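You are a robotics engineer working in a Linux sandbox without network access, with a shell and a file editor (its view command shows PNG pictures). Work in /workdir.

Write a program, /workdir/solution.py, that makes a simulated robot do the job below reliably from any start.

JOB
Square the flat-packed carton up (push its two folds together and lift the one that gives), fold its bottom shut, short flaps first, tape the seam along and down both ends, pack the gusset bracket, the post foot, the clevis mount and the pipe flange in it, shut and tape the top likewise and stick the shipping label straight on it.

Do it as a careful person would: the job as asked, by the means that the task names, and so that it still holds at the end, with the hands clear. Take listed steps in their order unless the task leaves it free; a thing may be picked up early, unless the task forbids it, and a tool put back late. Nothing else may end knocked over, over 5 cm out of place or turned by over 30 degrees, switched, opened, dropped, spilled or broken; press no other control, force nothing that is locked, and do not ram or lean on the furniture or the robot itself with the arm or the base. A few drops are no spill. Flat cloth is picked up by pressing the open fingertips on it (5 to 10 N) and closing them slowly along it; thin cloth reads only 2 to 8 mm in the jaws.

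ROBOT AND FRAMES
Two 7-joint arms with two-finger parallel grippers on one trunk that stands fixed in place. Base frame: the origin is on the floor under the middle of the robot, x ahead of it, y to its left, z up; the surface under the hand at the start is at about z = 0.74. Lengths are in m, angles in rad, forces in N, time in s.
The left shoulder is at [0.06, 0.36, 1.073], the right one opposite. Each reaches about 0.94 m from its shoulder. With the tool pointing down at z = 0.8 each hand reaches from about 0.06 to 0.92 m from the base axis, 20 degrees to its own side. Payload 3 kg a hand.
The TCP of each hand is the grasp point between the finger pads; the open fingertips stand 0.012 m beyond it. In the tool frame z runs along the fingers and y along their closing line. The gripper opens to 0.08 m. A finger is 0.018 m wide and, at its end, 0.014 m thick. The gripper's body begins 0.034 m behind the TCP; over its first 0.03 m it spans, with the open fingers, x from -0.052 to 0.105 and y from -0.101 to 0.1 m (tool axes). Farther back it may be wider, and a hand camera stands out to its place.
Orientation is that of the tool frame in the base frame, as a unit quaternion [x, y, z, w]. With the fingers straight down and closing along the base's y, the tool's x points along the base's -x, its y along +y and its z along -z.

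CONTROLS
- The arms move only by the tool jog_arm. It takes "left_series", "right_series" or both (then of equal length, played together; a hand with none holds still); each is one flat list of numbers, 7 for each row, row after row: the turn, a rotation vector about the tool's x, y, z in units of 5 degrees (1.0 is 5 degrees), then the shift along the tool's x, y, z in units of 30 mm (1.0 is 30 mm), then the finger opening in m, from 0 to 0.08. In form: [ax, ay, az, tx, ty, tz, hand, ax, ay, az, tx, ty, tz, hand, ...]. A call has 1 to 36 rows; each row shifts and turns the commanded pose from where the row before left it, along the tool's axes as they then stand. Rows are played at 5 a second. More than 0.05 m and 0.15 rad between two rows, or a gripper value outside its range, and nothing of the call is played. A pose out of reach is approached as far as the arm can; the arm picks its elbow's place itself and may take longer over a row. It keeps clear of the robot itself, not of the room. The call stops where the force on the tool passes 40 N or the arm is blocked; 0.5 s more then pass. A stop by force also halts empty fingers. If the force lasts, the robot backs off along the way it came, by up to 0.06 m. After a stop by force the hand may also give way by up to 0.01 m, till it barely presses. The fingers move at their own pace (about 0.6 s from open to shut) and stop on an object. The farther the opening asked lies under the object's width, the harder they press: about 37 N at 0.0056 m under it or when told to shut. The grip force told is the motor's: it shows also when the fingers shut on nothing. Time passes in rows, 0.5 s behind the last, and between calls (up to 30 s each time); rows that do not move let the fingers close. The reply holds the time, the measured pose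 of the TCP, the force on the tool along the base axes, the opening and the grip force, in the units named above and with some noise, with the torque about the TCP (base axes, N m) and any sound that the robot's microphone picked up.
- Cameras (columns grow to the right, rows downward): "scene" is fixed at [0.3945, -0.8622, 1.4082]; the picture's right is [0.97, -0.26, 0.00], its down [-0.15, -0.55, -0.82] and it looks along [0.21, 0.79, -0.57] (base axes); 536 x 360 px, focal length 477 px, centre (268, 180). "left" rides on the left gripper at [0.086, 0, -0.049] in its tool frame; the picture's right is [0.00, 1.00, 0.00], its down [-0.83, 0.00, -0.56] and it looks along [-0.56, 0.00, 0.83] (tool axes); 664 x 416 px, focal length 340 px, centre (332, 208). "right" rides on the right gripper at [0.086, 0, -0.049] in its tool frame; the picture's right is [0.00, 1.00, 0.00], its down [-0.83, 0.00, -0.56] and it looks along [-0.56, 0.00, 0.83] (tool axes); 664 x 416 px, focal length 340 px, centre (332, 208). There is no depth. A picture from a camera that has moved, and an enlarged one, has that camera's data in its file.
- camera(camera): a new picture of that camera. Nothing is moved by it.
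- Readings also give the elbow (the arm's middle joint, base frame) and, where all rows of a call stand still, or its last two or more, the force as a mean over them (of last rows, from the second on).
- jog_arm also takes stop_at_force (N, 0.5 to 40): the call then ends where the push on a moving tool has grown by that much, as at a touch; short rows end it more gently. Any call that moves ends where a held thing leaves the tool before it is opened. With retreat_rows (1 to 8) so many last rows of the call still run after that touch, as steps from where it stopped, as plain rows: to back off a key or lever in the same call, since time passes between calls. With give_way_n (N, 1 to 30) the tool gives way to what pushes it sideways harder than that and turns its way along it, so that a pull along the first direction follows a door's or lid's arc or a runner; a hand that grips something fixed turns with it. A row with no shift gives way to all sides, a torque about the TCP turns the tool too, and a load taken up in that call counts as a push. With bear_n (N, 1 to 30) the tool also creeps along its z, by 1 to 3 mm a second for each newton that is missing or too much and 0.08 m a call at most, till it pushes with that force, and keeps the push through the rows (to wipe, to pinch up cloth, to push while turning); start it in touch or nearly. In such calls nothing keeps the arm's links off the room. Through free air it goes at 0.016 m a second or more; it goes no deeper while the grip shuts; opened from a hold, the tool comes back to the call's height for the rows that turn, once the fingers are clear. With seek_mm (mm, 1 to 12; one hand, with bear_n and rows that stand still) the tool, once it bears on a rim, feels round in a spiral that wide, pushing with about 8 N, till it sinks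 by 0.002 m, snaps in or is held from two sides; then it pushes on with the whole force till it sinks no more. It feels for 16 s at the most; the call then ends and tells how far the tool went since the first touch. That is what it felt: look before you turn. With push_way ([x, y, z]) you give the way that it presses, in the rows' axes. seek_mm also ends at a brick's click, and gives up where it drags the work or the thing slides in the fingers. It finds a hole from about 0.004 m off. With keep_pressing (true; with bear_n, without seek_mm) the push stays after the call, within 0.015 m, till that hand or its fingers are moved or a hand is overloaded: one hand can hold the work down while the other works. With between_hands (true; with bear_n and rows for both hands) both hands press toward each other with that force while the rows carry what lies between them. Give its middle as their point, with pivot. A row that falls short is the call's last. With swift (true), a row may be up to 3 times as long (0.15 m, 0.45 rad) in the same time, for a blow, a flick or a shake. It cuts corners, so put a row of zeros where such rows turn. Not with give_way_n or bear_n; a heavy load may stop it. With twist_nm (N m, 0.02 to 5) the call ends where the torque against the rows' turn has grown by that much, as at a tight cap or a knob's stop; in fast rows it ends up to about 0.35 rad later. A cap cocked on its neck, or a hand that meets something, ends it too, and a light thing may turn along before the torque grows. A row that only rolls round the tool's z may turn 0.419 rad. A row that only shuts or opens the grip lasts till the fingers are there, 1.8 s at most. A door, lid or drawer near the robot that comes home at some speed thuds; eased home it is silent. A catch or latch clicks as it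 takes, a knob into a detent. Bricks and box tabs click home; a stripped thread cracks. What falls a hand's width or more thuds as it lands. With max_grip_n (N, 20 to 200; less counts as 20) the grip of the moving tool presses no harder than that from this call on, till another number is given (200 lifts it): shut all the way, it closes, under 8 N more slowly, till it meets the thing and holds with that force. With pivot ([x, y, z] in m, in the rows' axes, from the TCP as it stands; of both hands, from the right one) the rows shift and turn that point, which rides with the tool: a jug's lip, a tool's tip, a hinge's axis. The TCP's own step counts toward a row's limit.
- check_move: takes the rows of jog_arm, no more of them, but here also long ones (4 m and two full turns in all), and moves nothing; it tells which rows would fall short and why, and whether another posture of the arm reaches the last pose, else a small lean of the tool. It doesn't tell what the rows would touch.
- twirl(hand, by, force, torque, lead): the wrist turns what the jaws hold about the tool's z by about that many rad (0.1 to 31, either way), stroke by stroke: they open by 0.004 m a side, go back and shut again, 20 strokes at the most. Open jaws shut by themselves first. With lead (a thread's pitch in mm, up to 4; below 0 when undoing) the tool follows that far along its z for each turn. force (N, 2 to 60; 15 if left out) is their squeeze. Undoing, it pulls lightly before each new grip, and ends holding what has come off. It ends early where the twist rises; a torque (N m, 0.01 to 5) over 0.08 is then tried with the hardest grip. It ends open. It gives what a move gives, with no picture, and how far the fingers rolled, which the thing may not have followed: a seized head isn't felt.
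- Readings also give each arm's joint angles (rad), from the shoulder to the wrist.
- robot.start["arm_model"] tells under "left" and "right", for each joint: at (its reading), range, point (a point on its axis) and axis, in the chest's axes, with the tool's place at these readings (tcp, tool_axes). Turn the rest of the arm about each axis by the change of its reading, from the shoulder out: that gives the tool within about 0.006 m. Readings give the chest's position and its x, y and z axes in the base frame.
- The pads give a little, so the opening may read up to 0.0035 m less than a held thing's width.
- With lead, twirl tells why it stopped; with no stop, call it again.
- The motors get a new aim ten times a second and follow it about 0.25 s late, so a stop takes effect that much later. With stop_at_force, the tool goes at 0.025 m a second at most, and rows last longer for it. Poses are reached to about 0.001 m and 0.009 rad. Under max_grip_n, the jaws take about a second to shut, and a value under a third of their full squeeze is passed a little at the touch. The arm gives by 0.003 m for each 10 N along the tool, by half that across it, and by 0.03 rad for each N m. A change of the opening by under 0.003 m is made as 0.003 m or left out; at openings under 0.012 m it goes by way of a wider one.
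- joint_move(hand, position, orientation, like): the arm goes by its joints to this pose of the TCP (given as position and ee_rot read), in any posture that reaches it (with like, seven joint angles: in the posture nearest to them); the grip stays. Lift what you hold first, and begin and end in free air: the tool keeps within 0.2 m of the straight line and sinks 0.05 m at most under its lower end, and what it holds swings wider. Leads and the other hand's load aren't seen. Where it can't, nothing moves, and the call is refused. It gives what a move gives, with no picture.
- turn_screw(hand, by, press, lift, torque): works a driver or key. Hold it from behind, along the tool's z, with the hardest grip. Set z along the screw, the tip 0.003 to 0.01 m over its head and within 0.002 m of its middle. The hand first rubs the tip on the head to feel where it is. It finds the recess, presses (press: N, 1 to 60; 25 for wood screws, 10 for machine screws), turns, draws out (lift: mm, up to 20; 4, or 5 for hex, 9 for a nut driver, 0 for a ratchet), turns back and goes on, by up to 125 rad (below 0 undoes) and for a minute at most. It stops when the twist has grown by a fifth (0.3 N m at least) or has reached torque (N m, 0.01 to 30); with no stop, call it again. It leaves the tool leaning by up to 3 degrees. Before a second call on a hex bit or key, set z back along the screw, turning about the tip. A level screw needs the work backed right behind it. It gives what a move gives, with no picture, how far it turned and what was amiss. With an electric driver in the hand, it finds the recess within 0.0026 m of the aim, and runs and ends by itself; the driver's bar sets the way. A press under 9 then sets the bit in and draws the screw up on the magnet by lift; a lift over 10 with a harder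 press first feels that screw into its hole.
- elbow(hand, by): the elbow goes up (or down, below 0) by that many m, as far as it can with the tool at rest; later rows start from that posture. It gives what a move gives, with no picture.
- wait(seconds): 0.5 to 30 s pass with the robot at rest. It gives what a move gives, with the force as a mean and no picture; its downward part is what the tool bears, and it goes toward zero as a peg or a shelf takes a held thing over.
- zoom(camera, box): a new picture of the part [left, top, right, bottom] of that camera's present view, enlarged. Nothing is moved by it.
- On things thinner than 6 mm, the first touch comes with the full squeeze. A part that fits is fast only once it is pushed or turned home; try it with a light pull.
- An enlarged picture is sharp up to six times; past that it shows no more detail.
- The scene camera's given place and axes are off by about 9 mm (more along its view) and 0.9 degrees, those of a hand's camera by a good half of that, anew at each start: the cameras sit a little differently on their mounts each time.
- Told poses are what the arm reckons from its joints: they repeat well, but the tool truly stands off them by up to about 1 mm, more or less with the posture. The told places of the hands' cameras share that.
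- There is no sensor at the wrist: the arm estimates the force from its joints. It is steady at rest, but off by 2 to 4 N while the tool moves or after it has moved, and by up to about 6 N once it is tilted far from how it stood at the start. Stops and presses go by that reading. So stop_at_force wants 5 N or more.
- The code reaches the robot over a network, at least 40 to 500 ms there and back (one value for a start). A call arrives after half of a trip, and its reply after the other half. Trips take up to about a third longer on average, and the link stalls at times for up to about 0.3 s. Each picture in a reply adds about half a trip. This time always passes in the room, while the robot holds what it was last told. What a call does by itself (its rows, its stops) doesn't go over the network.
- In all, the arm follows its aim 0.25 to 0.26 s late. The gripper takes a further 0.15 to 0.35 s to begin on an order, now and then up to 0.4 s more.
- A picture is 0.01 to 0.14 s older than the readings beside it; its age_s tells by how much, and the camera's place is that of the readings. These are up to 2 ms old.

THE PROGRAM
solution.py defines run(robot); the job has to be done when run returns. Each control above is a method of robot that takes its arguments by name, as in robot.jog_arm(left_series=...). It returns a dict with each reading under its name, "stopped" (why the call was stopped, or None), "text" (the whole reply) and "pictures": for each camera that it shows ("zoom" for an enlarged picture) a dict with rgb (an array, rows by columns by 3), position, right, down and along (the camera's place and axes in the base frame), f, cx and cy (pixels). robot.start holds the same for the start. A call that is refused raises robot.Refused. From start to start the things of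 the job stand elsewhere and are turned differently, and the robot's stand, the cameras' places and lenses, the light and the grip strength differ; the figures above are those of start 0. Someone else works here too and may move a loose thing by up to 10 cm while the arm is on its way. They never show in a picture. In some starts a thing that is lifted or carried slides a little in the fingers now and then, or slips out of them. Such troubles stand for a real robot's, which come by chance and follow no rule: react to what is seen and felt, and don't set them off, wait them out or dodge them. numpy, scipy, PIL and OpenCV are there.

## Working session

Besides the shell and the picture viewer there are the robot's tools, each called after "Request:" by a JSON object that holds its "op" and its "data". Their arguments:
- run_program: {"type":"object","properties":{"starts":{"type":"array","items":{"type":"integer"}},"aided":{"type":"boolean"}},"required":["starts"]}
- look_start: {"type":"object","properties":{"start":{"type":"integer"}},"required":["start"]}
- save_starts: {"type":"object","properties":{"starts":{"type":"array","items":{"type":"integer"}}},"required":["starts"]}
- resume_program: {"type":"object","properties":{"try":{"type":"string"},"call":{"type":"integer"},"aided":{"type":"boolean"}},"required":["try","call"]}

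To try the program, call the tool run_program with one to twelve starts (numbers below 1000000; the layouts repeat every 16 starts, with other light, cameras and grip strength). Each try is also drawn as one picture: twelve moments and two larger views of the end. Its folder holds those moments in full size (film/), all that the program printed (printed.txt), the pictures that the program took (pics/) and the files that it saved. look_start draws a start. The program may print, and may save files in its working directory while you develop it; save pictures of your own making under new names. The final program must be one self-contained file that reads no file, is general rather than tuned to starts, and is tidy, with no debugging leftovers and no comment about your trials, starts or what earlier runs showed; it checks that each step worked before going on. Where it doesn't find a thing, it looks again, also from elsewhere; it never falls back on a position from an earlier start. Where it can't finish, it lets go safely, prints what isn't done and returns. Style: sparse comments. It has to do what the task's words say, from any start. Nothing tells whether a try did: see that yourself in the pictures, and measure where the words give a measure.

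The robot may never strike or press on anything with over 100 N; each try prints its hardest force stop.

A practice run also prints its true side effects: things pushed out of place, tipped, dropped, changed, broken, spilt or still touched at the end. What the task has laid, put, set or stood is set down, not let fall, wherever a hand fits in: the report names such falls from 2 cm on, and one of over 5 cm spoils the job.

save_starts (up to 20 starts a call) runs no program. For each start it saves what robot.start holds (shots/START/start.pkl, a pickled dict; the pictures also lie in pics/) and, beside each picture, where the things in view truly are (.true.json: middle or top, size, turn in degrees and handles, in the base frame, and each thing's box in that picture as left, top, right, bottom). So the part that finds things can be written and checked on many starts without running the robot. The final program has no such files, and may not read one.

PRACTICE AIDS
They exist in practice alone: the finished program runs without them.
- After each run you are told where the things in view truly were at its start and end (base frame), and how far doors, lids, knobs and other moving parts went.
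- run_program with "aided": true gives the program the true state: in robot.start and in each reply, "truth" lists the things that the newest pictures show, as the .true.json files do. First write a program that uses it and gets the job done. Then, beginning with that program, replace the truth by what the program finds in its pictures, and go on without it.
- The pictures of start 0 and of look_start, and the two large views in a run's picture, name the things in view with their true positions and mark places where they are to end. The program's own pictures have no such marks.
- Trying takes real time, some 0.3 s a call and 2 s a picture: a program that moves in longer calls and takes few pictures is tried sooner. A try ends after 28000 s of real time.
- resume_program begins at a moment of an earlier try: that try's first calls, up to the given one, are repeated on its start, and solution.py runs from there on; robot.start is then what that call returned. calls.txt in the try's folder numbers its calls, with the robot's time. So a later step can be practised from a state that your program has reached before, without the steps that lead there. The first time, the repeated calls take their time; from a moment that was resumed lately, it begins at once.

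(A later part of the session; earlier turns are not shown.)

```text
truly, at the start (base frame, m): flat-packed carton middle [0.628, -0.218, 0.742], turned -91.0 degrees; gusset bracket middle [0.644, 0.065, 0.759], turned 132.0 degrees; flat-packed carton inside top [0.583, -0.218, 0.818], turned -91.0 degrees; post foot middle [0.529, 0.161, 0.759], turned 168.0 degrees; clevis mount middle [0.707, 0.173, 0.759], turned 125.0 degrees; pipe flange middle [0.538, 0.019, 0.758], turned 30.0 degrees; shipping label middle [0.79, 0.044, 0.815], turned -121.0 degrees; flat-packed carton left bottom flap middle [0.543, -0.187, 0.748], turned to 0.0 degrees (shut 90.0, open 0.0); flat-packed carton front bottom flap middle [0.539, -0.217, 0.742], turned to 0.0 degrees (shut 90.0, open 0.0); flat-packed carton left wall middle [0.628, -0.188, 0.748], turned to 2.0 degrees (shut 90.0, open 0.0); flat-packed carton back bottom flap middle [0.537, -0.367, 0.751], turned to 0.0 degrees (shut 90.0, open 0.0); flat-packed carton back wall middle [0.626, -0.368, 0.751], turned to 178.0 degrees (shut 90.0, open 0.0); flat-packed carton left top flap middle [0.713, -0.189, 0.748], turned to 0.0 degrees (shut 90.0, open 0.0); flat-packed carton front top flap middle [0.717, -0.219, 0.742], turned to 0.0 degrees (shut 90.0, open 0.0); flat-packed carton back top flap middle [0.715, -0.369, 0.751], turned to 0.0 degrees (shut 90.0, open 0.0); small crate middle [0.71, 0.33, 0.777], turned 1.0 degrees
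truly, at the end (base frame, m): flat-packed carton middle [0.539, -0.245, 0.792], turned 151.0 degrees; shipping label middle [0.593, -0.15, 0.845], turned -119.0 degrees; red tape gun middle [0.673, -0.61, 0.769], turned -4.0 degrees; flat-packed carton right top flap middle [0.514, -0.142, 0.839], turned to 89.9 degrees (shut 90.0, open 0.0); flat-packed carton back top flap middle [0.589, -0.141, 0.843], turned to 90.2 degrees (shut 90.0, open 0.0); small crate middle [0.73, -0.815, 0.777], turned -2.0 degrees; flat-packed carton right wall middle [0.48, -0.125, 0.792], turned to 87.4 degrees (shut 90.0, open 0.0); flat-packed carton back wall middle [0.608, -0.108, 0.792], turned to 92.6 degrees (shut 90.0, open 0.0); flat-packed carton front top flap middle [0.558, -0.212, 0.843], turned to 90.2 degrees (shut 90.0, open 0.0); flat-packed carton left top flap middle [0.633, -0.211, 0.839], turned to 89.9 degrees (shut 90.0, open 0.0)
truly, parts that move: flat-packed carton left bottom flap turns from 90 (shut) to 0 (open) degrees: 0 at the start, -9.8 to 118.7 on the way, 89.7 at the end; flat-packed carton front bottom flap turns from 90 (shut) to 0 (open) degrees: 0 at the start, -107.9 to 90.1 on the way, 90 at the end; flat-packed carton left wall turns from 90 (shut) to 0 (open) degrees: 2 at the start, 2 to 135 on the way, 87.4 at the end; flat-packed carton back bottom flap turns from 90 (shut) to 0 (open) degrees: 0 at the start, -106.6 to 90.1 on the way, 90 at the end; flat-packed carton back wall turns from 90 (shut) to 0 (open) degrees: 178 at the start, 45 to 178 on the way, 92.6 at the end; flat-packed carton left top flap turns from 90 (shut) to 0 (open) degrees: 0 at the start, -134.6 to 121.5 on the way, 89.9 at the end; flat-packed carton front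 top flap turns from 90 (shut) to 0 (open) degrees: 0 at the start, -132.8 to 90.3 on the way, 90.2 at the end; flat-packed carton back top flap turns from 90 (shut) to 0 (open) degrees: 0 at the start, -134.8 to 90.3 on the way, 90.2 at the end
Trying again: the gusset bracket is not where it was

start 176: the program ran to its end; ended at 1119 s after 546 calls; force stops 1, the hardest at 40 N; side effects: none; picture: runs/092_start176/film.png
truly, at the start (base frame, m): flat-packed carton middle [0.654, -0.143, 0.742], turned -102.0 degrees; gusset bracket middle [0.476, -0.092, 0.759], turned 95.0 degrees; flat-packed carton inside top [0.611, -0.134, 0.818], turned -102.0 degrees; post foot middle [0.454, 0.173, 0.759], turned -78.0 degrees; clevis mount middle [0.464, 0.054, 0.759], turned 125.0 degrees; pipe flange middle [0.566, 0.156, 0.758], turned 127.0 degrees; shipping label middle [0.7, 0.06, 0.815], turned -90.0 degrees; flat-packed carton back bottom flap middle [0.536, -0.271, 0.751], turned to 0.0 degrees (shut 90.0, open 0.0); flat-packed carton back wall middle [0.623, -0.29, 0.751], turned to 178.0 degrees (shut 90.0, open 0.0); flat-packed carton front bottom flap middle [0.567, -0.125, 0.742], turned to 0.0 degrees (shut 90.0, open 0.0); flat-packed carton left bottom flap middle [0.577, -0.096, 0.748], turned to 0.0 degrees (shut 90.0, open 0.0); flat-packed carton left wall middle [0.66, -0.114, 0.748], turned to 2.0 degrees (shut 90.0, open 0.0); flat-packed carton back top flap middle [0.71, -0.308, 0.751], turned to 0.0 degrees (shut 90.0, open 0.0); small crate middle [0.66, 0.33, 0.777], turned 1.0 degrees; flat-packed carton front top flap middle [0.741, -0.162, 0.742], turned to 0.0 degrees (shut 90.0, open 0.0); flat-packed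 carton left top flap middle [0.744, -0.131, 0.748], turned to 0.0 degrees (shut 90.0, open 0.0)
truly, at the end (base frame, m): flat-packed carton middle [0.528, -0.242, 0.792], turned 150.0 degrees; shipping label middle [0.58, -0.143, 0.845], turned -120.0 degrees; red tape gun middle [0.616, -0.575, 0.769], turned 5.0 degrees; flat-packed carton right top flap middle [0.504, -0.138, 0.839], turned to 89.9 degrees (shut 90.0, open 0.0); flat-packed carton back top flap middle [0.579, -0.139, 0.843], turned to 90.2 degrees (shut 90.0, open 0.0); flat-packed carton right wall middle [0.47, -0.121, 0.792], turned to 87.5 degrees (shut 90.0, open 0.0); small crate middle [0.68, -0.815, 0.777], turned -2.0 degrees; flat-packed carton back wall middle [0.598, -0.105, 0.792], turned to 92.5 degrees (shut 90.0, open 0.0); flat-packed carton front top flap middle [0.547, -0.209, 0.843], turned to 90.2 degrees (shut 90.0, open 0.0); flat-packed carton left top flap middle [0.622, -0.209, 0.839], turned to 89.9 degrees (shut 90.0, open 0.0); label feeder middle [0.726, 0.06, 0.777], turned -90.0 degrees; flat-packed carton left wall middle [0.656, -0.226, 0.792], turned to 87.5 degrees (shut 90.0, open 0.0)
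truly, parts that move: flat-packed carton back bottom flap turns from 90 (shut) to 0 (open) degrees: 0 at the start, -117.4 to 90.3 on the way, 90 at the end; flat-packed carton back wall turns from 90 (shut) to 0 (open) degrees: 178 at the start, 45 to 178 on the way, 92.5 at the end; flat-packed carton front bottom flap turns from 90 (shut) to 0 (open) degrees: 0 at the start, -104.6 to 90.3 on the way, 90 at the end; flat-packed carton left bottom flap turns from 90 (shut) to 0 (open) degrees: 0 at the start, -9.6 to 125 on the way, 89.7 at the end; flat-packed carton left wall turns from 90 (shut) to 0 (open) degrees: 2 at the start, 2 to 135 on the way, 87.5 at the end; flat-packed carton back top flap turns from 90 (shut) to 0 (open) degrees: 0 at the start, -140.5 to 90.3 on the way, 90.2 at the end; flat-packed carton front top flap turns from 90 (shut) to 0 (open) degrees: 0 at the start, -132.8 to 90.3 on the way, 90.2 at the end; flat-packed carton left top flap turns from 90 (shut) to 0 (open) degrees: 0 at the start, -129 to 121.8 on the way, 89.9 at the end
Trying again: what was held has left the fingers
Interrupted: stopped in row 3 (right hand): the force on the tool passed its limit at 40 N (the readings are from after the stop); the commanded pose is now the measured one

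start 177: the program ran to its end; ended at 948 s after 502 calls; force stops 0; side effects: none; picture: runs/092_start177/film.png
truly, at the start (base frame, m): flat-packed carton middle [0.672, -0.034, 0.742], turned -107.0 degrees; gusset bracket middle [0.438, 0.126, 0.759], turned -109.0 degrees; flat-packed carton inside top [0.63, -0.021, 0.818], turned -107.0 degrees; post foot middle [0.491, 0.257, 0.759], turned -90.0 degrees; clevis mount middle [0.549, 0.155, 0.759], turned -163.0 degrees; pipe flange middle [0.582, 0.275, 0.758], turned -107.0 degrees; shipping label middle [0.684, 0.221, 0.815], turned -109.0 degrees; flat-packed carton back wall middle [0.629, -0.177, 0.751], turned to 178.0 degrees (shut 90.0, open 0.0); flat-packed carton back top flap middle [0.714, -0.203, 0.751], turned to 0.0 degrees (shut 90.0, open 0.0); flat-packed carton right wall middle [0.62, -0.206, 0.744], turned to 2.0 degrees (shut 90.0, open 0.0); flat-packed carton back bottom flap middle [0.544, -0.152, 0.751], turned to 0.0 degrees (shut 90.0, open 0.0); flat-packed carton right bottom flap middle [0.539, -0.182, 0.744], turned to -0.0 degrees (shut 90.0, open 0.0); flat-packed carton front top flap middle [0.757, -0.06, 0.742], turned to 0.0 degrees (shut 90.0, open 0.0); flat-packed carton left top flap middle [0.762, -0.03, 0.748], turned to 0.0 degrees (shut 90.0, open 0.0); flat-packed carton left wall middle [0.681, -0.005, 0.748], turned to 2.0 degrees (shut 90.0, open 0.0); flat-packed carton front bottom flap middle [0.587, -0.008, 0.742], turned to 0.0 degrees (shut 90.0, open 0.0)
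truly, at the end (base frame, m): flat-packed carton middle [0.538, -0.228, 0.792], turned 151.0 degrees; shipping label middle [0.586, -0.126, 0.845], turned -120.0 degrees; red tape gun middle [0.638, -0.462, 0.769], turned 11.0 degrees; flat-packed carton front top flap middle [0.556, -0.194, 0.843], turned to 90.2 degrees (shut 90.0, open 0.0); flat-packed carton left top flap middle [0.631, -0.194, 0.839], turned to 89.9 degrees (shut 90.0, open 0.0); flat-packed carton right top flap middle [0.513, -0.124, 0.839], turned to 89.9 degrees (shut 90.0, open 0.0); flat-packed carton back top flap middle [0.588, -0.124, 0.843], turned to 90.2 degrees (shut 90.0, open 0.0); flat-packed carton left wall middle [0.666, -0.211, 0.792], turned to 87.5 degrees (shut 90.0, open 0.0); flat-packed carton right wall middle [0.479, -0.107, 0.792], turned to 87.5 degrees (shut 90.0, open 0.0); small crate middle [0.68, -0.715, 0.777], turned -2.0 degrees; flat-packed carton back wall middle [0.607, -0.09, 0.792], turned to 92.5 degrees (shut 90.0, open 0.0); label feeder middle [0.708, 0.213, 0.777], turned -109.0 degrees
truly, parts that move: flat-packed carton back wall turns from 90 (shut) to 0 (open) degrees: 178 at the start, 45 to 178 on the way, 92.5 at the end; flat-packed carton back top flap turns from 90 (shut) to 0 (open) degrees: 0 at the start, -133.7 to 90.3 on the way, 90.2 at the end; flat-packed carton right wall turns from 90 (shut) to 0 (open) degrees: 2 at the start, 2 to 135 on the way, 87.5 at the end; flat-packed carton back bottom flap turns from 90 (shut) to 0 (open) degrees: 0 at the start, -105.3 to 90.3 on the way, 90 at the end; flat-packed carton right bottom flap turns from 90 (shut) to 0 (open) degrees: -0 at the start, -9.8 to 121.1 on the way, 89.7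 at the end; flat-packed carton front top flap turns from 90 (shut) to 0 (open) degrees: 0 at the start, -133.8 to 90.3 on the way, 90.2 at the end; flat-packed carton left top flap turns from 90 (shut) to 0 (open) degrees: 0 at the start, -140.7 to 121.5 on the way, 89.9 at the end; flat-packed carton left wall turns from 90 (shut) to 0 (open) degrees: 2 at the start, 2 to 135 on the way, 87.5 at the end

start 178: the program ran to its end; ended at 1963 s after 880 calls; force stops 0; side effects: ship bracket on the floor; ship foot on the floor; ship clevis on the floor; ship flange on the floor; ship carton on the floor; picture: runs/092_start178/film.png
truly, at the start (base frame, m): flat-packed carton middle [0.728, -0.143, 0.742], turned -98.0 degrees; gusset bracket middle [0.659, 0.039, 0.759], turned -94.0 degrees; flat-packed carton inside top [0.683, -0.137, 0.818], turned -98.0 degrees; post foot middle [0.636, 0.136, 0.759], turned -84.0 degrees; clevis mount middle [0.77, 0.068, 0.759], turned 177.0 degrees; pipe flange middle [0.744, 0.152, 0.758], turned -90.0 degrees; shipping label middle [0.881, 0.11, 0.815], turned -74.0 degrees; flat-packed carton back bottom flap middle [0.618, -0.279, 0.751], turned to 0.0 degrees (shut 90.0, open 0.0); flat-packed carton right bottom flap middle [0.617, -0.309, 0.744], turned to -0.0 degrees (shut 90.0, open 0.0); flat-packed carton front bottom flap middle [0.64, -0.13, 0.742], turned to 0.0 degrees (shut 90.0, open 0.0); flat-packed carton left bottom flap middle [0.648, -0.101, 0.748], turned to 0.0 degrees (shut 90.0, open 0.0); small crate middle [0.81, 0.38, 0.777], turned 1.0 degrees; flat-packed carton back wall middle [0.706, -0.292, 0.751], turned to 178.0 degrees (shut 90.0, open 0.0); flat-packed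 carton right wall middle [0.701, -0.322, 0.744], turned to 2.0 degrees (shut 90.0, open 0.0); flat-packed carton left wall middle [0.732, -0.114, 0.748], turned to 2.0 degrees (shut 90.0, open 0.0); label feeder middle [0.906, 0.117, 0.777], turned -74.0 degrees
truly, at the end (base frame, m): flat-packed carton middle [0.337, -0.154, 0.108], turned 97.0 degrees; shipping label middle [0.881, 0.11, 0.815], turned -74.0 degrees
truly, parts that move: flat-packed carton back bottom flap turns from 90 (shut) to 0 (open) degrees: 0 at the start, -104.8 to 90.3 on the way, 90 at the end; flat-packed carton right bottom flap turns from 90 (shut) to 0 (open) degrees: -0 at the start, -9.9 to 120.3 on the way, 89.7 at the end; flat-packed carton front bottom flap turns from 90 (shut) to 0 (open) degrees: 0 at the start, -108.3 to 90.3 on the way, 90 at the end; flat-packed carton left bottom flap turns from 90 (shut) to 0 (open) degrees: 0 at the start, -9.5 to 119.6 on the way, 89.7 at the end; flat-packed carton back wall turns from 90 (shut) to 0 (open) degrees: 178 at the start, 45 to 178 on the way, 92.5 at the end; flat-packed carton right wall turns from 90 (shut) to 0 (open) degrees: 2 at the start, 2 to 135 on the way, 87.4 at the end; flat-packed carton left wall turns from 90 (shut) to 0 (open) degrees: 2 at the start, 2 to 135 on the way, 87.4 at the end; flat-packed carton left top flap turns from 90 (shut) to 0 (open) degrees: 0 at the start, -136.1 to 120.4 on the way, 89.8 at the end
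Trying again: what was held has left the fingers
Interrupted: what was held has left the fingers
Trying again: the long flaps are not held shut
Interrupted: the right arm finds no way
Trying again: the right arm finds no way
Interrupted: the right arm finds no way
Trying again: the long flaps are not held shut
Interrupted: what was held has left the fingers
Interrupted: the right arm finds no way
Trying again: the right arm finds no way
Trying again: the pipe flange is not where it was
Trying again: the carton is not to be seen
Interrupted: the carton is not to be seen
Trying again: the carton is not to be seen
Interrupted: the carton is not where it was
Trying again: the carton is not to be seen
Interrupted: the carton is not where it was
Trying again: the carton is not to be seen
Interrupted: the carton is not where it was
Trying again: the carton is not to be seen
Interrupted: the carton is not where it was
Trying again: the carton is not to be seen
Interrupted: the carton is not where it was
Stopped the carton is not to be seen

start 179: the program ran to its end; ended at 1120 s after 592 calls; force stops 0; side effects: none; picture: runs/092_start179/film.png
truly, at the start (base frame, m): flat-packed carton middle [0.69, -0.175, 0.742], turned -90.0 degrees; gusset bracket middle [0.562, -0.014, 0.759], turned 142.0 degrees; flat-packed carton inside top [0.645, -0.175, 0.818], turned -90.0 degrees; post foot middle [0.532, 0.078, 0.759], turned -94.0 degrees; clevis mount middle [0.701, 0.037, 0.759], turned 71.0 degrees; pipe flange middle [0.702, 0.151, 0.758], turned 138.0 degrees; shipping label middle [0.8, 0.06, 0.815], turned -90.0 degrees; flat-packed carton back bottom flap middle [0.601, -0.325, 0.751], turned to 0.0 degrees (shut 90.0, open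 0.0); flat-packed carton back wall middle [0.69, -0.325, 0.751], turned to 178.0 degrees (shut 90.0, open 0.0); flat-packed carton front bottom flap middle [0.601, -0.175, 0.742], turned to 0.0 degrees (shut 90.0, open 0.0); flat-packed carton left bottom flap middle [0.605, -0.145, 0.748], turned to 0.0 degrees (shut 90.0, open 0.0); flat-packed carton left wall middle [0.69, -0.145, 0.748], turned to 2.0 degrees (shut 90.0, open 0.0); flat-packed carton back top flap middle [0.779, -0.325, 0.751], turned to 0.0 degrees (shut 90.0, open 0.0); flat-packed carton front top flap middle [0.779, -0.175, 0.742], turned to 0.0 degrees (shut 90.0, open 0.0); flat-packed carton left top flap middle [0.775, -0.145, 0.748], turned to 0.0 degrees (shut 90.0, open 0.0); red tape gun middle [0.713, -0.573, 0.769], turned 5.0 degrees
truly, at the end (base frame, m): flat-packed carton middle [0.553, -0.249, 0.792], turned 151.0 degrees; shipping label middle [0.603, -0.148, 0.845], turned -119.0 degrees; red tape gun middle [0.715, -0.573, 0.769], turned 5.0 degrees; flat-packed carton right top flap middle [0.528, -0.145, 0.839], turned to 89.8 degrees (shut 90.0, open 0.0); flat-packed carton back top flap middle [0.603, -0.145, 0.843], turned to 90.1 degrees (shut 90.0, open 0.0); small crate middle [0.78, -0.815, 0.777], turned -2.0 degrees; flat-packed carton right wall middle [0.494, -0.128, 0.792], turned to 87.4 degrees (shut 90.0, open 0.0); flat-packed carton back wall middle [0.622, -0.111, 0.792], turned to 92.6 degrees (shut 90.0, open 0.0); flat-packed carton front top flap middle [0.572, -0.215, 0.843], turned to 90.1 degrees (shut 90.0, open 0.0); flat-packed carton left top flap middle [0.647, -0.214, 0.839], turned to 89.8 degrees (shut 90.0, open 0.0); flat-packed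 carton left wall middle [0.681, -0.231, 0.792], turned to 87.4 degrees (shut 90.0, open 0.0)
truly, parts that move: flat-packed carton back bottom flap turns from 90 (shut) to 0 (open) degrees: 0 at the start, -104.2 to 90.1 on the way, 90 at the end; flat-packed carton back wall turns from 90 (shut) to 0 (open) degrees: 178 at the start, 45 to 178 on the way, 92.6 at the end; flat-packed carton front bottom flap turns from 90 (shut) to 0 (open) degrees: 0 at the start, -109.8 to 90 on the way, 90 at the end; flat-packed carton left bottom flap turns from 90 (shut) to 0 (open) degrees: 0 at the start, -9.7 to 117.2 on the way, 89.7 at the end; flat-packed carton left wall turns from 90 (shut) to 0 (open) degrees: 2 at the start, 2 to 135 on the way, 87.4 at the end; flat-packed carton back top flap turns from 90 (shut) to 0 (open) degrees: 0 at the start, -133.4 to 90.3 on the way, 90.1 at the end; flat-packed carton front top flap turns from 90 (shut) to 0 (open) degrees: 0 at the start, -132.4 to 90.3 on the way, 90.1 at the end; flat-packed carton left top flap turns from 90 (shut) to 0 (open) degrees: 0 at the start, -139.5 to 120.3 on the way, 89.8 at the end
Trying again: the seam is not taped all along

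start 180: the program ran to its end; ended at 1091 s after 551 calls; force stops 1, the hardest at 51 N; side effects: none; picture: runs/092_start180/film.png
truly, at the start (base frame, m): flat-packed carton middle [0.64, -0.175, 0.742], turned -90.0 degrees; gusset bracket middle [0.53, 0.03, 0.759], turned -82.0 degrees; flat-packed carton inside top [0.595, -0.175, 0.818], turned -90.0 degrees; post foot middle [0.493, 0.117, 0.759], turned 104.0 degrees; clevis mount middle [0.632, -0.028, 0.759], turned 145.0 degrees; pipe flange middle [0.615, 0.126, 0.758], turned -143.0 degrees; shipping label middle [0.75, 0.06, 0.815], turned -90.0 degrees; flat-packed carton back bottom flap middle [0.551, -0.325, 0.751], turned to 0.0 degrees (shut 90.0, open 0.0); small crate middle [0.71, 0.33, 0.777], turned 1.0 degrees; flat-packed carton back wall middle [0.64, -0.325, 0.751], turned to 178.0 degrees (shut 90.0, open 0.0); flat-packed carton front bottom flap middle [0.551, -0.175, 0.742], turned to 0.0 degrees (shut 90.0, open 0.0); flat-packed carton left bottom flap middle [0.555, -0.145, 0.748], turned to 0.0 degrees (shut 90.0, open 0.0); label feeder middle [0.776, 0.06, 0.777], turned -90.0 degrees; flat-packed carton left wall middle [0.64, -0.145, 0.748], turned to 2.0 degrees (shut 90.0, open 0.0); flat-packed carton back top flap middle [0.729, -0.325, 0.751], turned to 0.0 degrees (shut 90.0, open 0.0); flat-packed carton front top flap middle [0.729, -0.175, 0.742], turned to 0.0 degrees (shut 90.0, open 0.0)
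truly, at the end (base frame, m): flat-packed carton middle [0.541, -0.244, 0.792], turned 150.0 degrees; shipping label middle [0.591, -0.144, 0.845], turned -120.0 degrees; red tape gun middle [0.664, -0.572, 0.769], turned 4.0 degrees; flat-packed carton right top flap middle [0.518, -0.14, 0.839], turned to 89.8 degrees (shut 90.0, open 0.0); flat-packed carton back top flap middle [0.594, -0.141, 0.843], turned to 90.1 degrees (shut 90.0, open 0.0); flat-packed carton right wall middle [0.485, -0.122, 0.792], turned to 87.5 degrees (shut 90.0, open 0.0); small crate middle [0.73, -0.815, 0.777], turned -2.0 degrees; flat-packed carton back wall middle [0.613, -0.108, 0.792], turned to 92.5 degrees (shut 90.0, open 0.0); flat-packed carton front top flap middle [0.56, -0.211, 0.843], turned to 90.1 degrees (shut 90.0, open 0.0); flat-packed carton left top flap middle [0.636, -0.212, 0.839], turned to 89.8 degrees (shut 90.0, open 0.0); flat-packed carton left wall middle [0.669, -0.23, 0.792], turned to 87.5 degrees (shut 90.0, open 0.0); label feeder middle [0.775, 0.06, 0.777], turned -90.0 degrees
truly, parts that move: flat-packed carton back bottom flap turns from 90 (shut) to 0 (open) degrees: 0 at the start, -103.5 to 90.3 on the way, 90 at the end; flat-packed carton back wall turns from 90 (shut) to 0 (open) degrees: 178 at the start, 45 to 178 on the way, 92.5 at the end; flat-packed carton front bottom flap turns from 90 (shut) to 0 (open) degrees: 0 at the start, -110.3 to 90.3 on the way, 90 at the end; flat-packed carton left bottom flap turns from 90 (shut) to 0 (open) degrees: 0 at the start, -9.7 to 118.4 on the way, 89.7 at the end; flat-packed carton left wall turns from 90 (shut) to 0 (open) degrees: 2 at the start, 2 to 135 on the way, 87.5 at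 the end; flat-packed carton back top flap turns from 90 (shut) to 0 (open) degrees: 0 at the start, -133.4 to 90.3 on the way, 90.1 at the end; flat-packed carton front top flap turns from 90 (shut) to 0 (open) degrees: 0 at the start, -134.5 to 90.3 on the way, 90.1 at the end; flat-packed carton left top flap turns from 90 (shut) to 0 (open) degrees: 0 at the start, -136.2 to 120.8 on the way, 89.8 at the end
Trying again: the gusset bracket is not where it was
Trying again: stopped in row 2 (left hand): the force on the tool passed its limit at 51 N (the readings are from after the stop); the commanded pose is now the measured one

start 181: the program ran to its end; ended at 1317 s after 622 calls; force stops 0; side effects: none; picture: runs/092_start181/film.png
truly, at the start (base frame, m): flat-packed carton middle [0.608, -0.165, 0.742], turned -91.0 degrees; gusset bracket middle [0.487, 0.012, 0.759], turned 154.0 degrees; flat-packed carton inside top [0.563, -0.164, 0.818], turned -91.0 degrees; post foot middle [0.556, 0.195, 0.759], turned -58.0 degrees; clevis mount middle [0.679, 0.214, 0.759], turned -8.0 degrees; pipe flange middle [0.575, 0.102, 0.758], turned -161.0 degrees; shipping label middle [0.7, 0.11, 0.815], turned -90.0 degrees; flat-packed carton left bottom flap middle [0.523, -0.134, 0.748], turned to 0.0 degrees (shut 90.0, open 0.0); flat-packed carton left wall middle [0.608, -0.134, 0.748], turned to 2.0 degrees (shut 90.0, open 0.0); flat-packed carton front bottom flap middle [0.519, -0.164, 0.742], turned to 0.0 degrees (shut 90.0, open 0.0); flat-packed carton left top flap middle [0.693, -0.135, 0.748], turned to 0.0 degrees (shut 90.0, open 0.0); flat-packed carton back wall middle [0.606, -0.314, 0.751], turned to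 178.0 degrees (shut 90.0, open 0.0); flat-packed carton back bottom flap middle [0.517, -0.314, 0.751], turned to 0.0 degrees (shut 90.0, open 0.0); flat-packed carton front top flap middle [0.697, -0.166, 0.742], turned to 0.0 degrees (shut 90.0, open 0.0); flat-packed carton right bottom flap middle [0.521, -0.344, 0.744], turned to -0.0 degrees (shut 90.0, open 0.0); flat-packed carton right wall middle [0.606, -0.345, 0.744], turned to 2.0 degrees (shut 90.0, open 0.0)
truly, at the end (base frame, m): flat-packed carton middle [0.536, -0.245, 0.792], turned 150.0 degrees; shipping label middle [0.587, -0.145, 0.845], turned -120.0 degrees; red tape gun middle [0.613, -0.522, 0.769], turned 5.0 degrees; flat-packed carton right top flap middle [0.512, -0.142, 0.839], turned to 89.8 degrees (shut 90.0, open 0.0); flat-packed carton back top flap middle [0.588, -0.142, 0.843], turned to 90.1 degrees (shut 90.0, open 0.0); flat-packed carton front top flap middle [0.555, -0.212, 0.843], turned to 90.1 degrees (shut 90.0, open 0.0); flat-packed carton left top flap middle [0.63, -0.213, 0.839], turned to 89.8 degrees (shut 90.0, open 0.0); flat-packed carton right wall middle [0.479, -0.124, 0.792], turned to 87.4 degrees (shut 90.0, open 0.0); small crate middle [0.68, -0.765, 0.777], turned -2.0 degrees; flat-packed carton back wall middle [0.607, -0.109, 0.792], turned to 92.6 degrees (shut 90.0, open 0.0); flat-packed carton left wall middle [0.664, -0.23, 0.792], turned to 87.4 degrees (shut 90.0, open 0.0); label feeder middle [0.726, 0.109, 0.777], turned -90.0 degrees
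truly, parts that move: flat-packed carton left bottom flap turns from 90 (shut) to 0 (open) degrees: 0 at the start, -9.7 to 117.9 on the way, 89.7 at the end; flat-packed carton left wall turns from 90 (shut) to 0 (open) degrees: 2 at the start, 2 to 135 on the way, 87.4 at the end; flat-packed carton front bottom flap turns from 90 (shut) to 0 (open) degrees: 0 at the start, -108.9 to 90.3 on the way, 90 at the end; flat-packed carton left top flap turns from 90 (shut) to 0 (open) degrees: 0 at the start, -139.6 to 121.3 on the way, 89.8 at the end; flat-packed carton back wall turns from 90 (shut) to 0 (open) degrees: 178 at the start, 45 to 178 on the way, 92.6 at the end; flat-packed carton back bottom flap turns from 90 (shut) to 0 (open) degrees: 0 at the start, -103.8 to 90.3 on the way, 90 at the end; flat-packed carton front top flap turns from 90 (shut) to 0 (open) degrees: 0 at the start, -137.3 to 90.2 on the way, 90.1 at the end; flat-packed carton right bottom flap turns from 90 (shut) to 0 (open) degrees: -0 at the start, -9.5 to 121.8 on the way, 89.7 at the end
Trying again: the clevis mount is not gripped
Interrupted: what was held has left the fingers
Trying again: the long flaps are not held shut

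start 182: the program ran to its end; ended at 1038 s after 564 calls; force stops 0; side effects: none; picture: runs/092_start182/film.png
truly, at the start (base frame, m): flat-packed carton middle [0.698, -0.266, 0.742], turned -92.0 degrees; gusset bracket middle [0.568, -0.095, 0.759], turned -64.0 degrees; flat-packed carton inside top [0.654, -0.264, 0.818], turned -92.0 degrees; post foot middle [0.543, 0.14, 0.759], turned 73.0 degrees; clevis mount middle [0.675, -0.034, 0.759], turned 133.0 degrees; pipe flange middle [0.665, 0.134, 0.758], turned -115.0 degrees; shipping label middle [0.783, 0.034, 0.815], turned -94.0 degrees; flat-packed carton back bottom flap middle [0.605, -0.412, 0.751], turned to 0.0 degrees (shut 90.0, open 0.0); flat-packed carton right bottom flap middle [0.607, -0.443, 0.744], turned to -0.0 degrees (shut 90.0, open 0.0); flat-packed carton back wall middle [0.693, -0.415, 0.751], turned to 178.0 degrees (shut 90.0, open 0.0); flat-packed carton front bottom flap middle [0.61, -0.263, 0.742], turned to 0.0 degrees (shut 90.0, open 0.0); flat-packed carton left bottom flap middle [0.615, -0.233, 0.748], turned to 0.0 degrees (shut 90.0, open 0.0); flat-packed carton left wall middle [0.699, -0.236, 0.748], turned to 2.0 degrees (shut 90.0, open 0.0); flat-packed carton back top flap middle [0.782, -0.418, 0.751], turned to 0.0 degrees (shut 90.0, open 0.0); flat-packed carton front top flap middle [0.787, -0.269, 0.742], turned to 0.0 degrees (shut 90.0, open 0.0); flat-packed carton left top flap middle [0.784, -0.238, 0.748], turned to 0.0 degrees (shut 90.0, open 0.0)
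truly, at the end (base frame, m): flat-packed carton middle [0.568, -0.25, 0.792], turned 155.0 degrees; shipping label middle [0.605, -0.144, 0.845], turned -115.0 degrees; red tape gun middle [0.75, -0.576, 0.769], turned -16.0 degrees; flat-packed carton right top flap middle [0.536, -0.148, 0.839], turned to 89.7 degrees (shut 90.0, open 0.0); flat-packed carton back top flap middle [0.611, -0.142, 0.843], turned to 90.0 degrees (shut 90.0, open 0.0); small crate middle [0.78, -0.815, 0.777], turned -2.0 degrees; flat-packed carton right wall middle [0.5, -0.133, 0.792], turned to 87.4 degrees (shut 90.0, open 0.0); flat-packed carton back wall middle [0.627, -0.108, 0.792], turned to 92.6 degrees (shut 90.0, open 0.0); flat-packed carton front top flap middle [0.584, -0.215, 0.843], turned to 89.9 degrees (shut 90.0, open 0.0); flat-packed carton left top flap middle [0.659, -0.209, 0.839], turned to 89.7 degrees (shut 90.0, open 0.0); flat-packed carton left wall middle [0.694, -0.223, 0.792], turned to 87.4 degrees (shut 90.0, open 0.0)
truly, parts that move: flat-packed carton back bottom flap turns from 90 (shut) to 0 (open) degrees: 0 at the start, -104.1 to 90.1 on the way, 90 at the end; flat-packed carton right bottom flap turns from 90 (shut) to 0 (open) degrees: -0 at the start, -10 to 120.4 on the way, 89.7 at the end; flat-packed carton back wall turns from 90 (shut) to 0 (open) degrees: 178 at the start, 45 to 178 on the way, 92.6 at the end; flat-packed carton front bottom flap turns from 90 (shut) to 0 (open) degrees: 0 at the start, -108.2 to 90 on the way, 90 at the end; flat-packed carton left bottom flap turns from 90 (shut) to 0 (open) degrees: 0 at the start, -9.7 to 117.7 on the way, 89.7 at the end; flat-packed carton left wall turns from 90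 (shut) to 0 (open) degrees: 2 at the start, 2 to 135 on the way, 87.4 at the end; flat-packed carton back top flap turns from 90 (shut) to 0 (open) degrees: 0 at the start, -130.8 to 90.1 on the way, 90 at the end; flat-packed carton front top flap turns from 90 (shut) to 0 (open) degrees: 0 at the start, -134.9 to 90 on the way, 89.9 at the end

start 183: the program ran to its end; ended at 1013 s after 513 calls; force stops 0; side effects: none; picture: runs/092_start183/film.png
truly, at the start (base frame, m): flat-packed carton middle [0.703, -0.189, 0.742], turned -81.0 degrees; gusset bracket middle [0.591, 0.071, 0.759], turned 156.0 degrees; flat-packed carton inside top [0.659, -0.197, 0.818], turned -81.0 degrees; post foot middle [0.599, 0.184, 0.759], turned 151.0 degrees; clevis mount middle [0.724, 0.068, 0.759], turned 155.0 degrees; pipe flange middle [0.713, 0.153, 0.758], turned 149.0 degrees; shipping label middle [0.85, 0.06, 0.815], turned -90.0 degrees; flat-packed carton left bottom flap middle [0.614, -0.174, 0.748], turned to 0.0 degrees (shut 90.0, open 0.0); flat-packed carton front bottom flap middle [0.615, -0.204, 0.742], turned to 0.0 degrees (shut 90.0, open 0.0); flat-packed carton left wall middle [0.698, -0.16, 0.748], turned to 2.0 degrees (shut 90.0, open 0.0); flat-packed carton back bottom flap middle [0.64, -0.352, 0.751], turned to 0.0 degrees (shut 90.0, open 0.0); flat-packed carton right bottom flap middle [0.649, -0.381, 0.744], turned to -0.0 degrees (shut 90.0, open 0.0); flat-packed carton left top flap middle [0.781, -0.146, 0.748], turned to 0.0 degrees (shut 90.0, open 0.0); flat-packed carton back wall middle [0.727, -0.337, 0.751], turned to 178.0 degrees (shut 90.0, open 0.0); flat-packed carton front top flap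 middle [0.79, -0.175, 0.742], turned to 0.0 degrees (shut 90.0, open 0.0); flat-packed carton right wall middle [0.732, -0.367, 0.744], turned to 2.0 degrees (shut 90.0, open 0.0)
truly, at the end (base frame, m): flat-packed carton middle [0.592, -0.219, 0.792], turned 152.0 degrees; shipping label middle [0.643, -0.12, 0.845], turned -119.0 degrees; red tape gun middle [0.768, -0.574, 0.769], turned 4.0 degrees; flat-packed carton right top flap middle [0.566, -0.116, 0.839], turned to 89.9 degrees (shut 90.0, open 0.0); flat-packed carton back top flap middle [0.642, -0.115, 0.843], turned to 90.2 degrees (shut 90.0, open 0.0); flat-packed carton right wall middle [0.532, -0.099, 0.792], turned to 87.4 degrees (shut 90.0, open 0.0); small crate middle [0.83, -0.815, 0.777], turned -2.0 degrees; flat-packed carton back wall middle [0.66, -0.081, 0.792], turned to 92.6 degrees (shut 90.0, open 0.0); flat-packed carton front top flap middle [0.611, -0.186, 0.843], turned to 90.2 degrees (shut 90.0, open 0.0); flat-packed carton left top flap middle [0.686, -0.184, 0.839], turned to 89.9 degrees (shut 90.0, open 0.0); flat-packed carton left wall middle [0.72, -0.201, 0.792], turned to 87.4 degrees (shut 90.0, open 0.0)
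truly, parts that move: flat-packed carton left bottom flap turns from 90 (shut) to 0 (open) degrees: 0 at the start, -9.7 to 118.7 on the way, 89.7 at the end; flat-packed carton front bottom flap turns from 90 (shut) to 0 (open) degrees: 0 at the start, -108.7 to 90.2 on the way, 90 at the end; flat-packed carton left wall turns from 90 (shut) to 0 (open) degrees: 2 at the start, 2 to 135 on the way, 87.4 at the end; flat-packed carton back bottom flap turns from 90 (shut) to 0 (open) degrees: 0 at the start, -105.9 to 90.2 on the way, 90 at the end; flat-packed carton right bottom flap turns from 90 (shut) to 0 (open) degrees: -0 at the start, -9.5 to 121.4 on the way, 89.7 at the end; flat-packed carton left top flap turns from 90 (shut) to 0 (open) degrees: 0 at the start, -138.9 to 121.5 on the way, 89.9 at the end; flat-packed carton back wall turns from 90 (shut) to 0 (open) degrees: 178 at the start, 45 to 178 on the way, 92.6 at the end; flat-packed carton front top flap turns from 90 (shut) to 0 (open) degrees: 0 at the start, -135.1 to 90.3 on the way, 90.2 at the end
```

```bash
cd /workdir; grep -vE "  T |look_at_lying|take_part|took| inside" runs/092_start178/log.txt | cut -c1-150 | sed -n '1,150p'
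```

```text
0 t0 survey
22 t38 look_for_parts 0.5480000000000003 {'post': ([0.635, 0.136], False), 'pipe': ([0.744, 0.151], False), 'clev': ([0.77, 0.068], False), 'guss': ([
22 t38 survey 0.5480000000000003 {'post': ([0.635, 0.136], False), 'pipe': ([0.744, 0.151], False), 'clev': ([0.77, 0.068], False), 'guss': ([0.659, 0
22 t38 park post foot
36 t68 park clevis mount
45 t81   > stopped in row 1 (left hand): the held thing left the tool
45 t81 !! park what was held has left the fingers
53 t101 look_for_parts 0.5480000000000003 {'post': ([0.634, 0.136], False), 'pipe': ([0.744, 0.151], False), 'clev': ([0.77, 0.065], False), 'guss': (
53 t101 park clevis mount
67 t133 park gusset bracket
89 t170 slide_flat
106 t206 unfold
124 t248 stand_up
142 t288 look_at_box 0 [ 0.6341 -0.1607] [-30  38   0   2   0  -4] [0.85] | 
142 t288 shear
161 t330 look_at_box 0 [ 0.6297 -0.1607] [-30  90  -1  -1  -1  -4] [0.85] | 
161 t330 spread [ 90 -90] 110
176 t360 look_at_box 0 [ 0.6307 -0.1641] [-30  88  -2  -2 -54 -54] [0.92] | 
176 t360 fold_short_flaps
191 t390 look_at_box 0 [ 0.6313 -0.164 ] [-29  90  64  60 -54 -54] [0.88] | 
191 t390 shut_and_tape
211 t445 follow_box 0 [ 0.6303 -0.1629] [-28  90  90  90  90  90] [0.6] | 
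211 t445 take_gun
217 t458 raise_gun
221 t469  droop -6.7 None grip 42.7
221 t469 run_tape
222 t472   > stopped in row 6 (right hand): the held thing left the tool
222 t472 !! run_tape what was held has left the fingers
222 t472 put_gun_back
224 t476 !! shut_and_tape what was held has left the fingers
232 t490 look_at_box 0 [ 0.6201 -0.1617] [-30  89  90  84  46  47] [0.77] | 
232 t490 shut_and_tape
247 t532   > right hand out of reach: row 14 (row 14: the arm is stretched; short by 0.002 m and 0.07 rad)
248 t534   > right hand out of reach: row 1 (row 1: the arm is stretched; short by 0.003 m and 0.122 rad)
249 t535   > right hand out of reach: row 1 (row 1: the arm is stretched; short by 0.001 m and 0.017 rad)
250 t536   > right hand out of reach: row 1 (row 1: the arm is stretched; short by 0.003 m and 0.087 rad)
252 t540   > right hand out of reach: row 4 (row 4: the arm is stretched; short by 0.042 m and 0.0 rad)
253 t540 !! look_at_box the right arm finds no way
253 t540 look_at_box 0 [ 0.6201 -0.1617] [-30  89  90  84  46  47] [0.5] | 
253 t540 !! shut_and_tape the right arm finds no way
254 t542   > right hand out of reach: row 1 (row 1: the arm is stretched; short by 0.01 m and 0.0 rad)
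255 t543   > right hand out of reach: row 1 (row 1: the arm is stretched; short by 0.032 m and 0.0 rad)
256 t545   > right hand out of reach: row 1 (row 1: the arm is stretched; short by 0.021 m and 0.0 rad)
257 t546   > right hand out of reach: row 1 (row 1: the arm is stretched; short by 0.018 m and 0.0 rad)
258 t547   > right hand out of reach: row 1 (row 1: the arm is stretched; short by 0.042 m and 0.0 rad)
259 t547 !! look_at_box the right arm finds no way
259 t547 look_at_box 0 [ 0.6201 -0.1617] [-30  89  90  84  46  47] [0.5] | 
259 t547 shut_and_tape
260 t549   > right hand out of reach: row 1 (row 1: the arm is stretched; short by 0.031 m and 0.0 rad)
261 t550   > right hand out of reach: row 1 (row 1: the arm is stretched; short by 0.018 m and 0.0 rad)
262 t551   > right hand out of reach: row 1 (row 1: the arm is stretched; short by 0.039 m and 0.0 rad)
263 t551 !! shut_and_tape the right arm finds no way
264 t553   > right hand out of reach: row 1 (row 1: the arm is stretched; short by 0.011 m and 0.0 rad)
265 t554   > right hand out of reach: row 1 (row 1: the arm is stretched; short by 0.027 m and 0.0 rad)
266 t555   > right hand out of reach: row 2 (row 2: the arm is stretched; short by 0.02 m and 0.0 rad)
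273 t565 look_at_box 0 [ 0.6202 -0.1622] [-30  89  79  75  46  47] [0.72] | 
273 t565 shut_and_tape
285 t593   > stopped in row 6 (right hand): the held thing left the tool
295 t610 look_at_box 0 [ 0.6202 -0.1623] [-30  89  79  73  46  47] [0.71] | 
321 t682 look_at_box 0 [ 0.6202 -0.162 ] [-30  89  80  68  46  47] [0.72] | 
332 t707   > right hand out of reach: row 10 (row 10: the arm is stretched; short by 0.003 m and 0.0 rad)
334 t710   > right hand out of reach: row 3 (row 3: the arm is stretched; short by 0.011 m and 0.0 rad)
335 t712   > right hand out of reach: row 1 (row 1: the arm is stretched; short by 0.02 m and 0.0 rad)
336 t713   > right hand out of reach: row 1 (row 1: the arm is stretched; short by 0.013 m and 0.0 rad)
337 t714   > right hand out of reach: row 1 (row 1: the arm is stretched; short by 0.029 m and 0.0 rad)
338 t715   > right hand out of reach: row 1 (row 1: the arm is stretched; short by 0.03 m and 0.0 rad)
339 t717   > right hand out of reach: row 1 (row 1: the arm is stretched; short by 0.022 m and 0.0 rad)
340 t718   > right hand out of reach: row 1 (row 1: the arm is stretched; short by 0.019 m and 0.0 rad)
341 t718 !! look_at_box the right arm finds no way
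341 t718 look_at_box 0 [ 0.6202 -0.162 ] [-30  89  80  68  46  47] [1.0] | 
341 t718 !! shut_and_tape the right arm finds no way
342 t720   > right hand out of reach: row 1 (row 1: the arm is stretched; short by 0.012 m and 0.0 rad)
343 t721   > right hand out of reach: row 1 (row 1: the arm is stretched; short by 0.029 m and 0.0 rad)
344 t723   > right hand out of reach: row 1 (row 1: the arm is stretched; short by 0.02 m and 0.0 rad)
345 t724   > right hand out of reach: row 1 (row 1: the arm is stretched; short by 0.034 m and 0.017 rad)
346 t724 !! look_at_box the right arm finds no way
346 t724 look_at_box 0 [ 0.6202 -0.162 ] [-30  89  80  68  46  47] [1.0] | 
346 t724 shut_and_tape
347 t726   > right hand out of reach: row 1 (row 1: the arm is stretched; short by 0.008 m and 0.0 rad)
348 t727   > right hand out of reach: row 1 (row 1: the arm is stretched; short by 0.024 m and 0.0 rad)
367 t777 follow_box 0 [ 0.6188 -0.1578] [-30  89  90  90  90  90] [0.75] | 
367 t777 take_gun
373 t790 raise_gun
377 t802  droop -7.4 None grip 41.8
377 t802 run_tape
380 t810   > heard: rip
381 t814   > heard: rip, rip
386 t825   > heard: rip, rip
389 t838   > heard: rip, rip, rip, rip
391 t844   > heard: rip
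393 t848   > heard: rip, rip
394 t851   > heard: snap
396 t856 put_gun_back
414 t890 look_at_box 0 [ 0.6244 -0.1603] [-27  89  90  90  84  85] [0.78] | 
417 t897 quarter_turn
436 t944 look_at_box 1 [ 0.6258 -0.1449] [-24  93   9   0   2  -2] [0.24] | 
436 t944 quarter_turn
455 t993 look_at_box 2 [ 0.6237 -0.1497] [-26  94   1  -1   1   1] [0.87] | 
455 t993 spread [ 90 -90] 135
470 t1024 look_at_box 2 [ 0.6228 -0.1488] [-27  93   2   0 -69 -69] [0.87] | 
470 t1024 spread [180   0] 135
484 t1053 look_at_box 2 [ 0.6247 -0.1501] [-29  93 -69 -71 -69 -69] [0.89] | 
487 t1059 pack_part gusset bracket
496 t1075 follow_box 2 [ 0.6242 -0.1503] [-29  93 -69 -71 -69 -69] [0.9] | 
500 t1087   > stopped in row 13 (left hand): changed
506 t1097 pack_part post foot
515 t1111 follow_box 2 [ 0.6243 -0.1504] [-29  93 -69 -71 -69 -69] [0.88] | 
519 t1122   > stopped in row 13 (left hand): changed
525 t1132 pack_part clevis mount
534 t1146 follow_box 2 [ 0.6239 -0.1498] [-29  93 -69 -71 -69 -69] [0.88] | 
538 t1158   > stopped in row 13 (left hand): changed
544 t1168 pack_part pipe flange
550 t1179 !! pack_part the pipe flange is not where it was
562 t1201 look_for_parts 0.5480000000000003 {'pipe': ([0.775, 0.081], False)}
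562 t1201 pack_part pipe flange
570 t1214 follow_box 2 [ 0.6241 -0.1497] [-29  93 -69 -71 -69 -69] [0.88] | 
574 t1226   > stopped in row 13 (left hand): changed
588 t1248 look_at_box 2 [ 0.6234 -0.1508] [-28  93 -69 -71 -69 -69] [0.9] | 
588 t1248 fold_short_flaps
602 t1279 look_at_box 2 [ 0.6226 -0.1503] [-30  94  61  62 -69 -68] [0.91] | 
602 t1279 shut_and_tape
621 t1328 follow_box 2 [ 0.6221 -0.1494] [-29  94  90  90  90  90] [0.86] | 
621 t1328 take_gun
627 t1342 raise_gun
631 t1353  droop -1.2 None grip 42.5
631 t1353 run_tape
634 t1359   > heard: rip
635 t1363   > heard: snap, rip, rip
636 t1366   > heard: rip
639 t1377   > heard: snap, thud, thud
650 t1407 put_gun_back
674 t1461 !! look_at_box the carton is not to be seen
674 t1461 look_at_box 2 [ 0.6221 -0.1494] [-29  94  90  90  90  90] [0.1] | 
674 t1461 shut_and_tape
700 t1514 !! look_at_box the carton is not to be seen
700 t1514 look_at_box 2 [ 0.6221 -0.1494] [-29  94  90  90  90  90] [0.08] | 
700 t1514 !! shut_and_tape the carton is not to be seen
714 t1547 !! look_at_box the carton is not to be seen
714 t1547 look_at_box 2 [ 0.6221 -0.1494] [-29  94  90  90  90  90] [0.09] | 
714 t1547 shut_and_tape
733 t1599 !! follow_box the carton is not where it was
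733 t1599 follow_box 2 [ 0.6221 -0.1494] [-29  94  90  90  90  90] [0.0] | 
733 t1599 !! shut_and_tape the carton is not where it was
747 t1629 !! look_at_box the carton is not to be seen
747 t1629 look_at_box 2 [ 0.6221 -0.1494] [-29  94  90  90  90  90] [0.1] | 
747 t1629 shut_and_tape
766 t1680 !! follow_box the carton is not where it was
766 t1680 follow_box 2 [ 0.6221 -0.1494] [-29  94  90  90  90  90] [0.0] | 
766 t1680 !! shut_and_tape the carton is not where it was
780 t1709 !! look_at_box the carton is not to be seen
```

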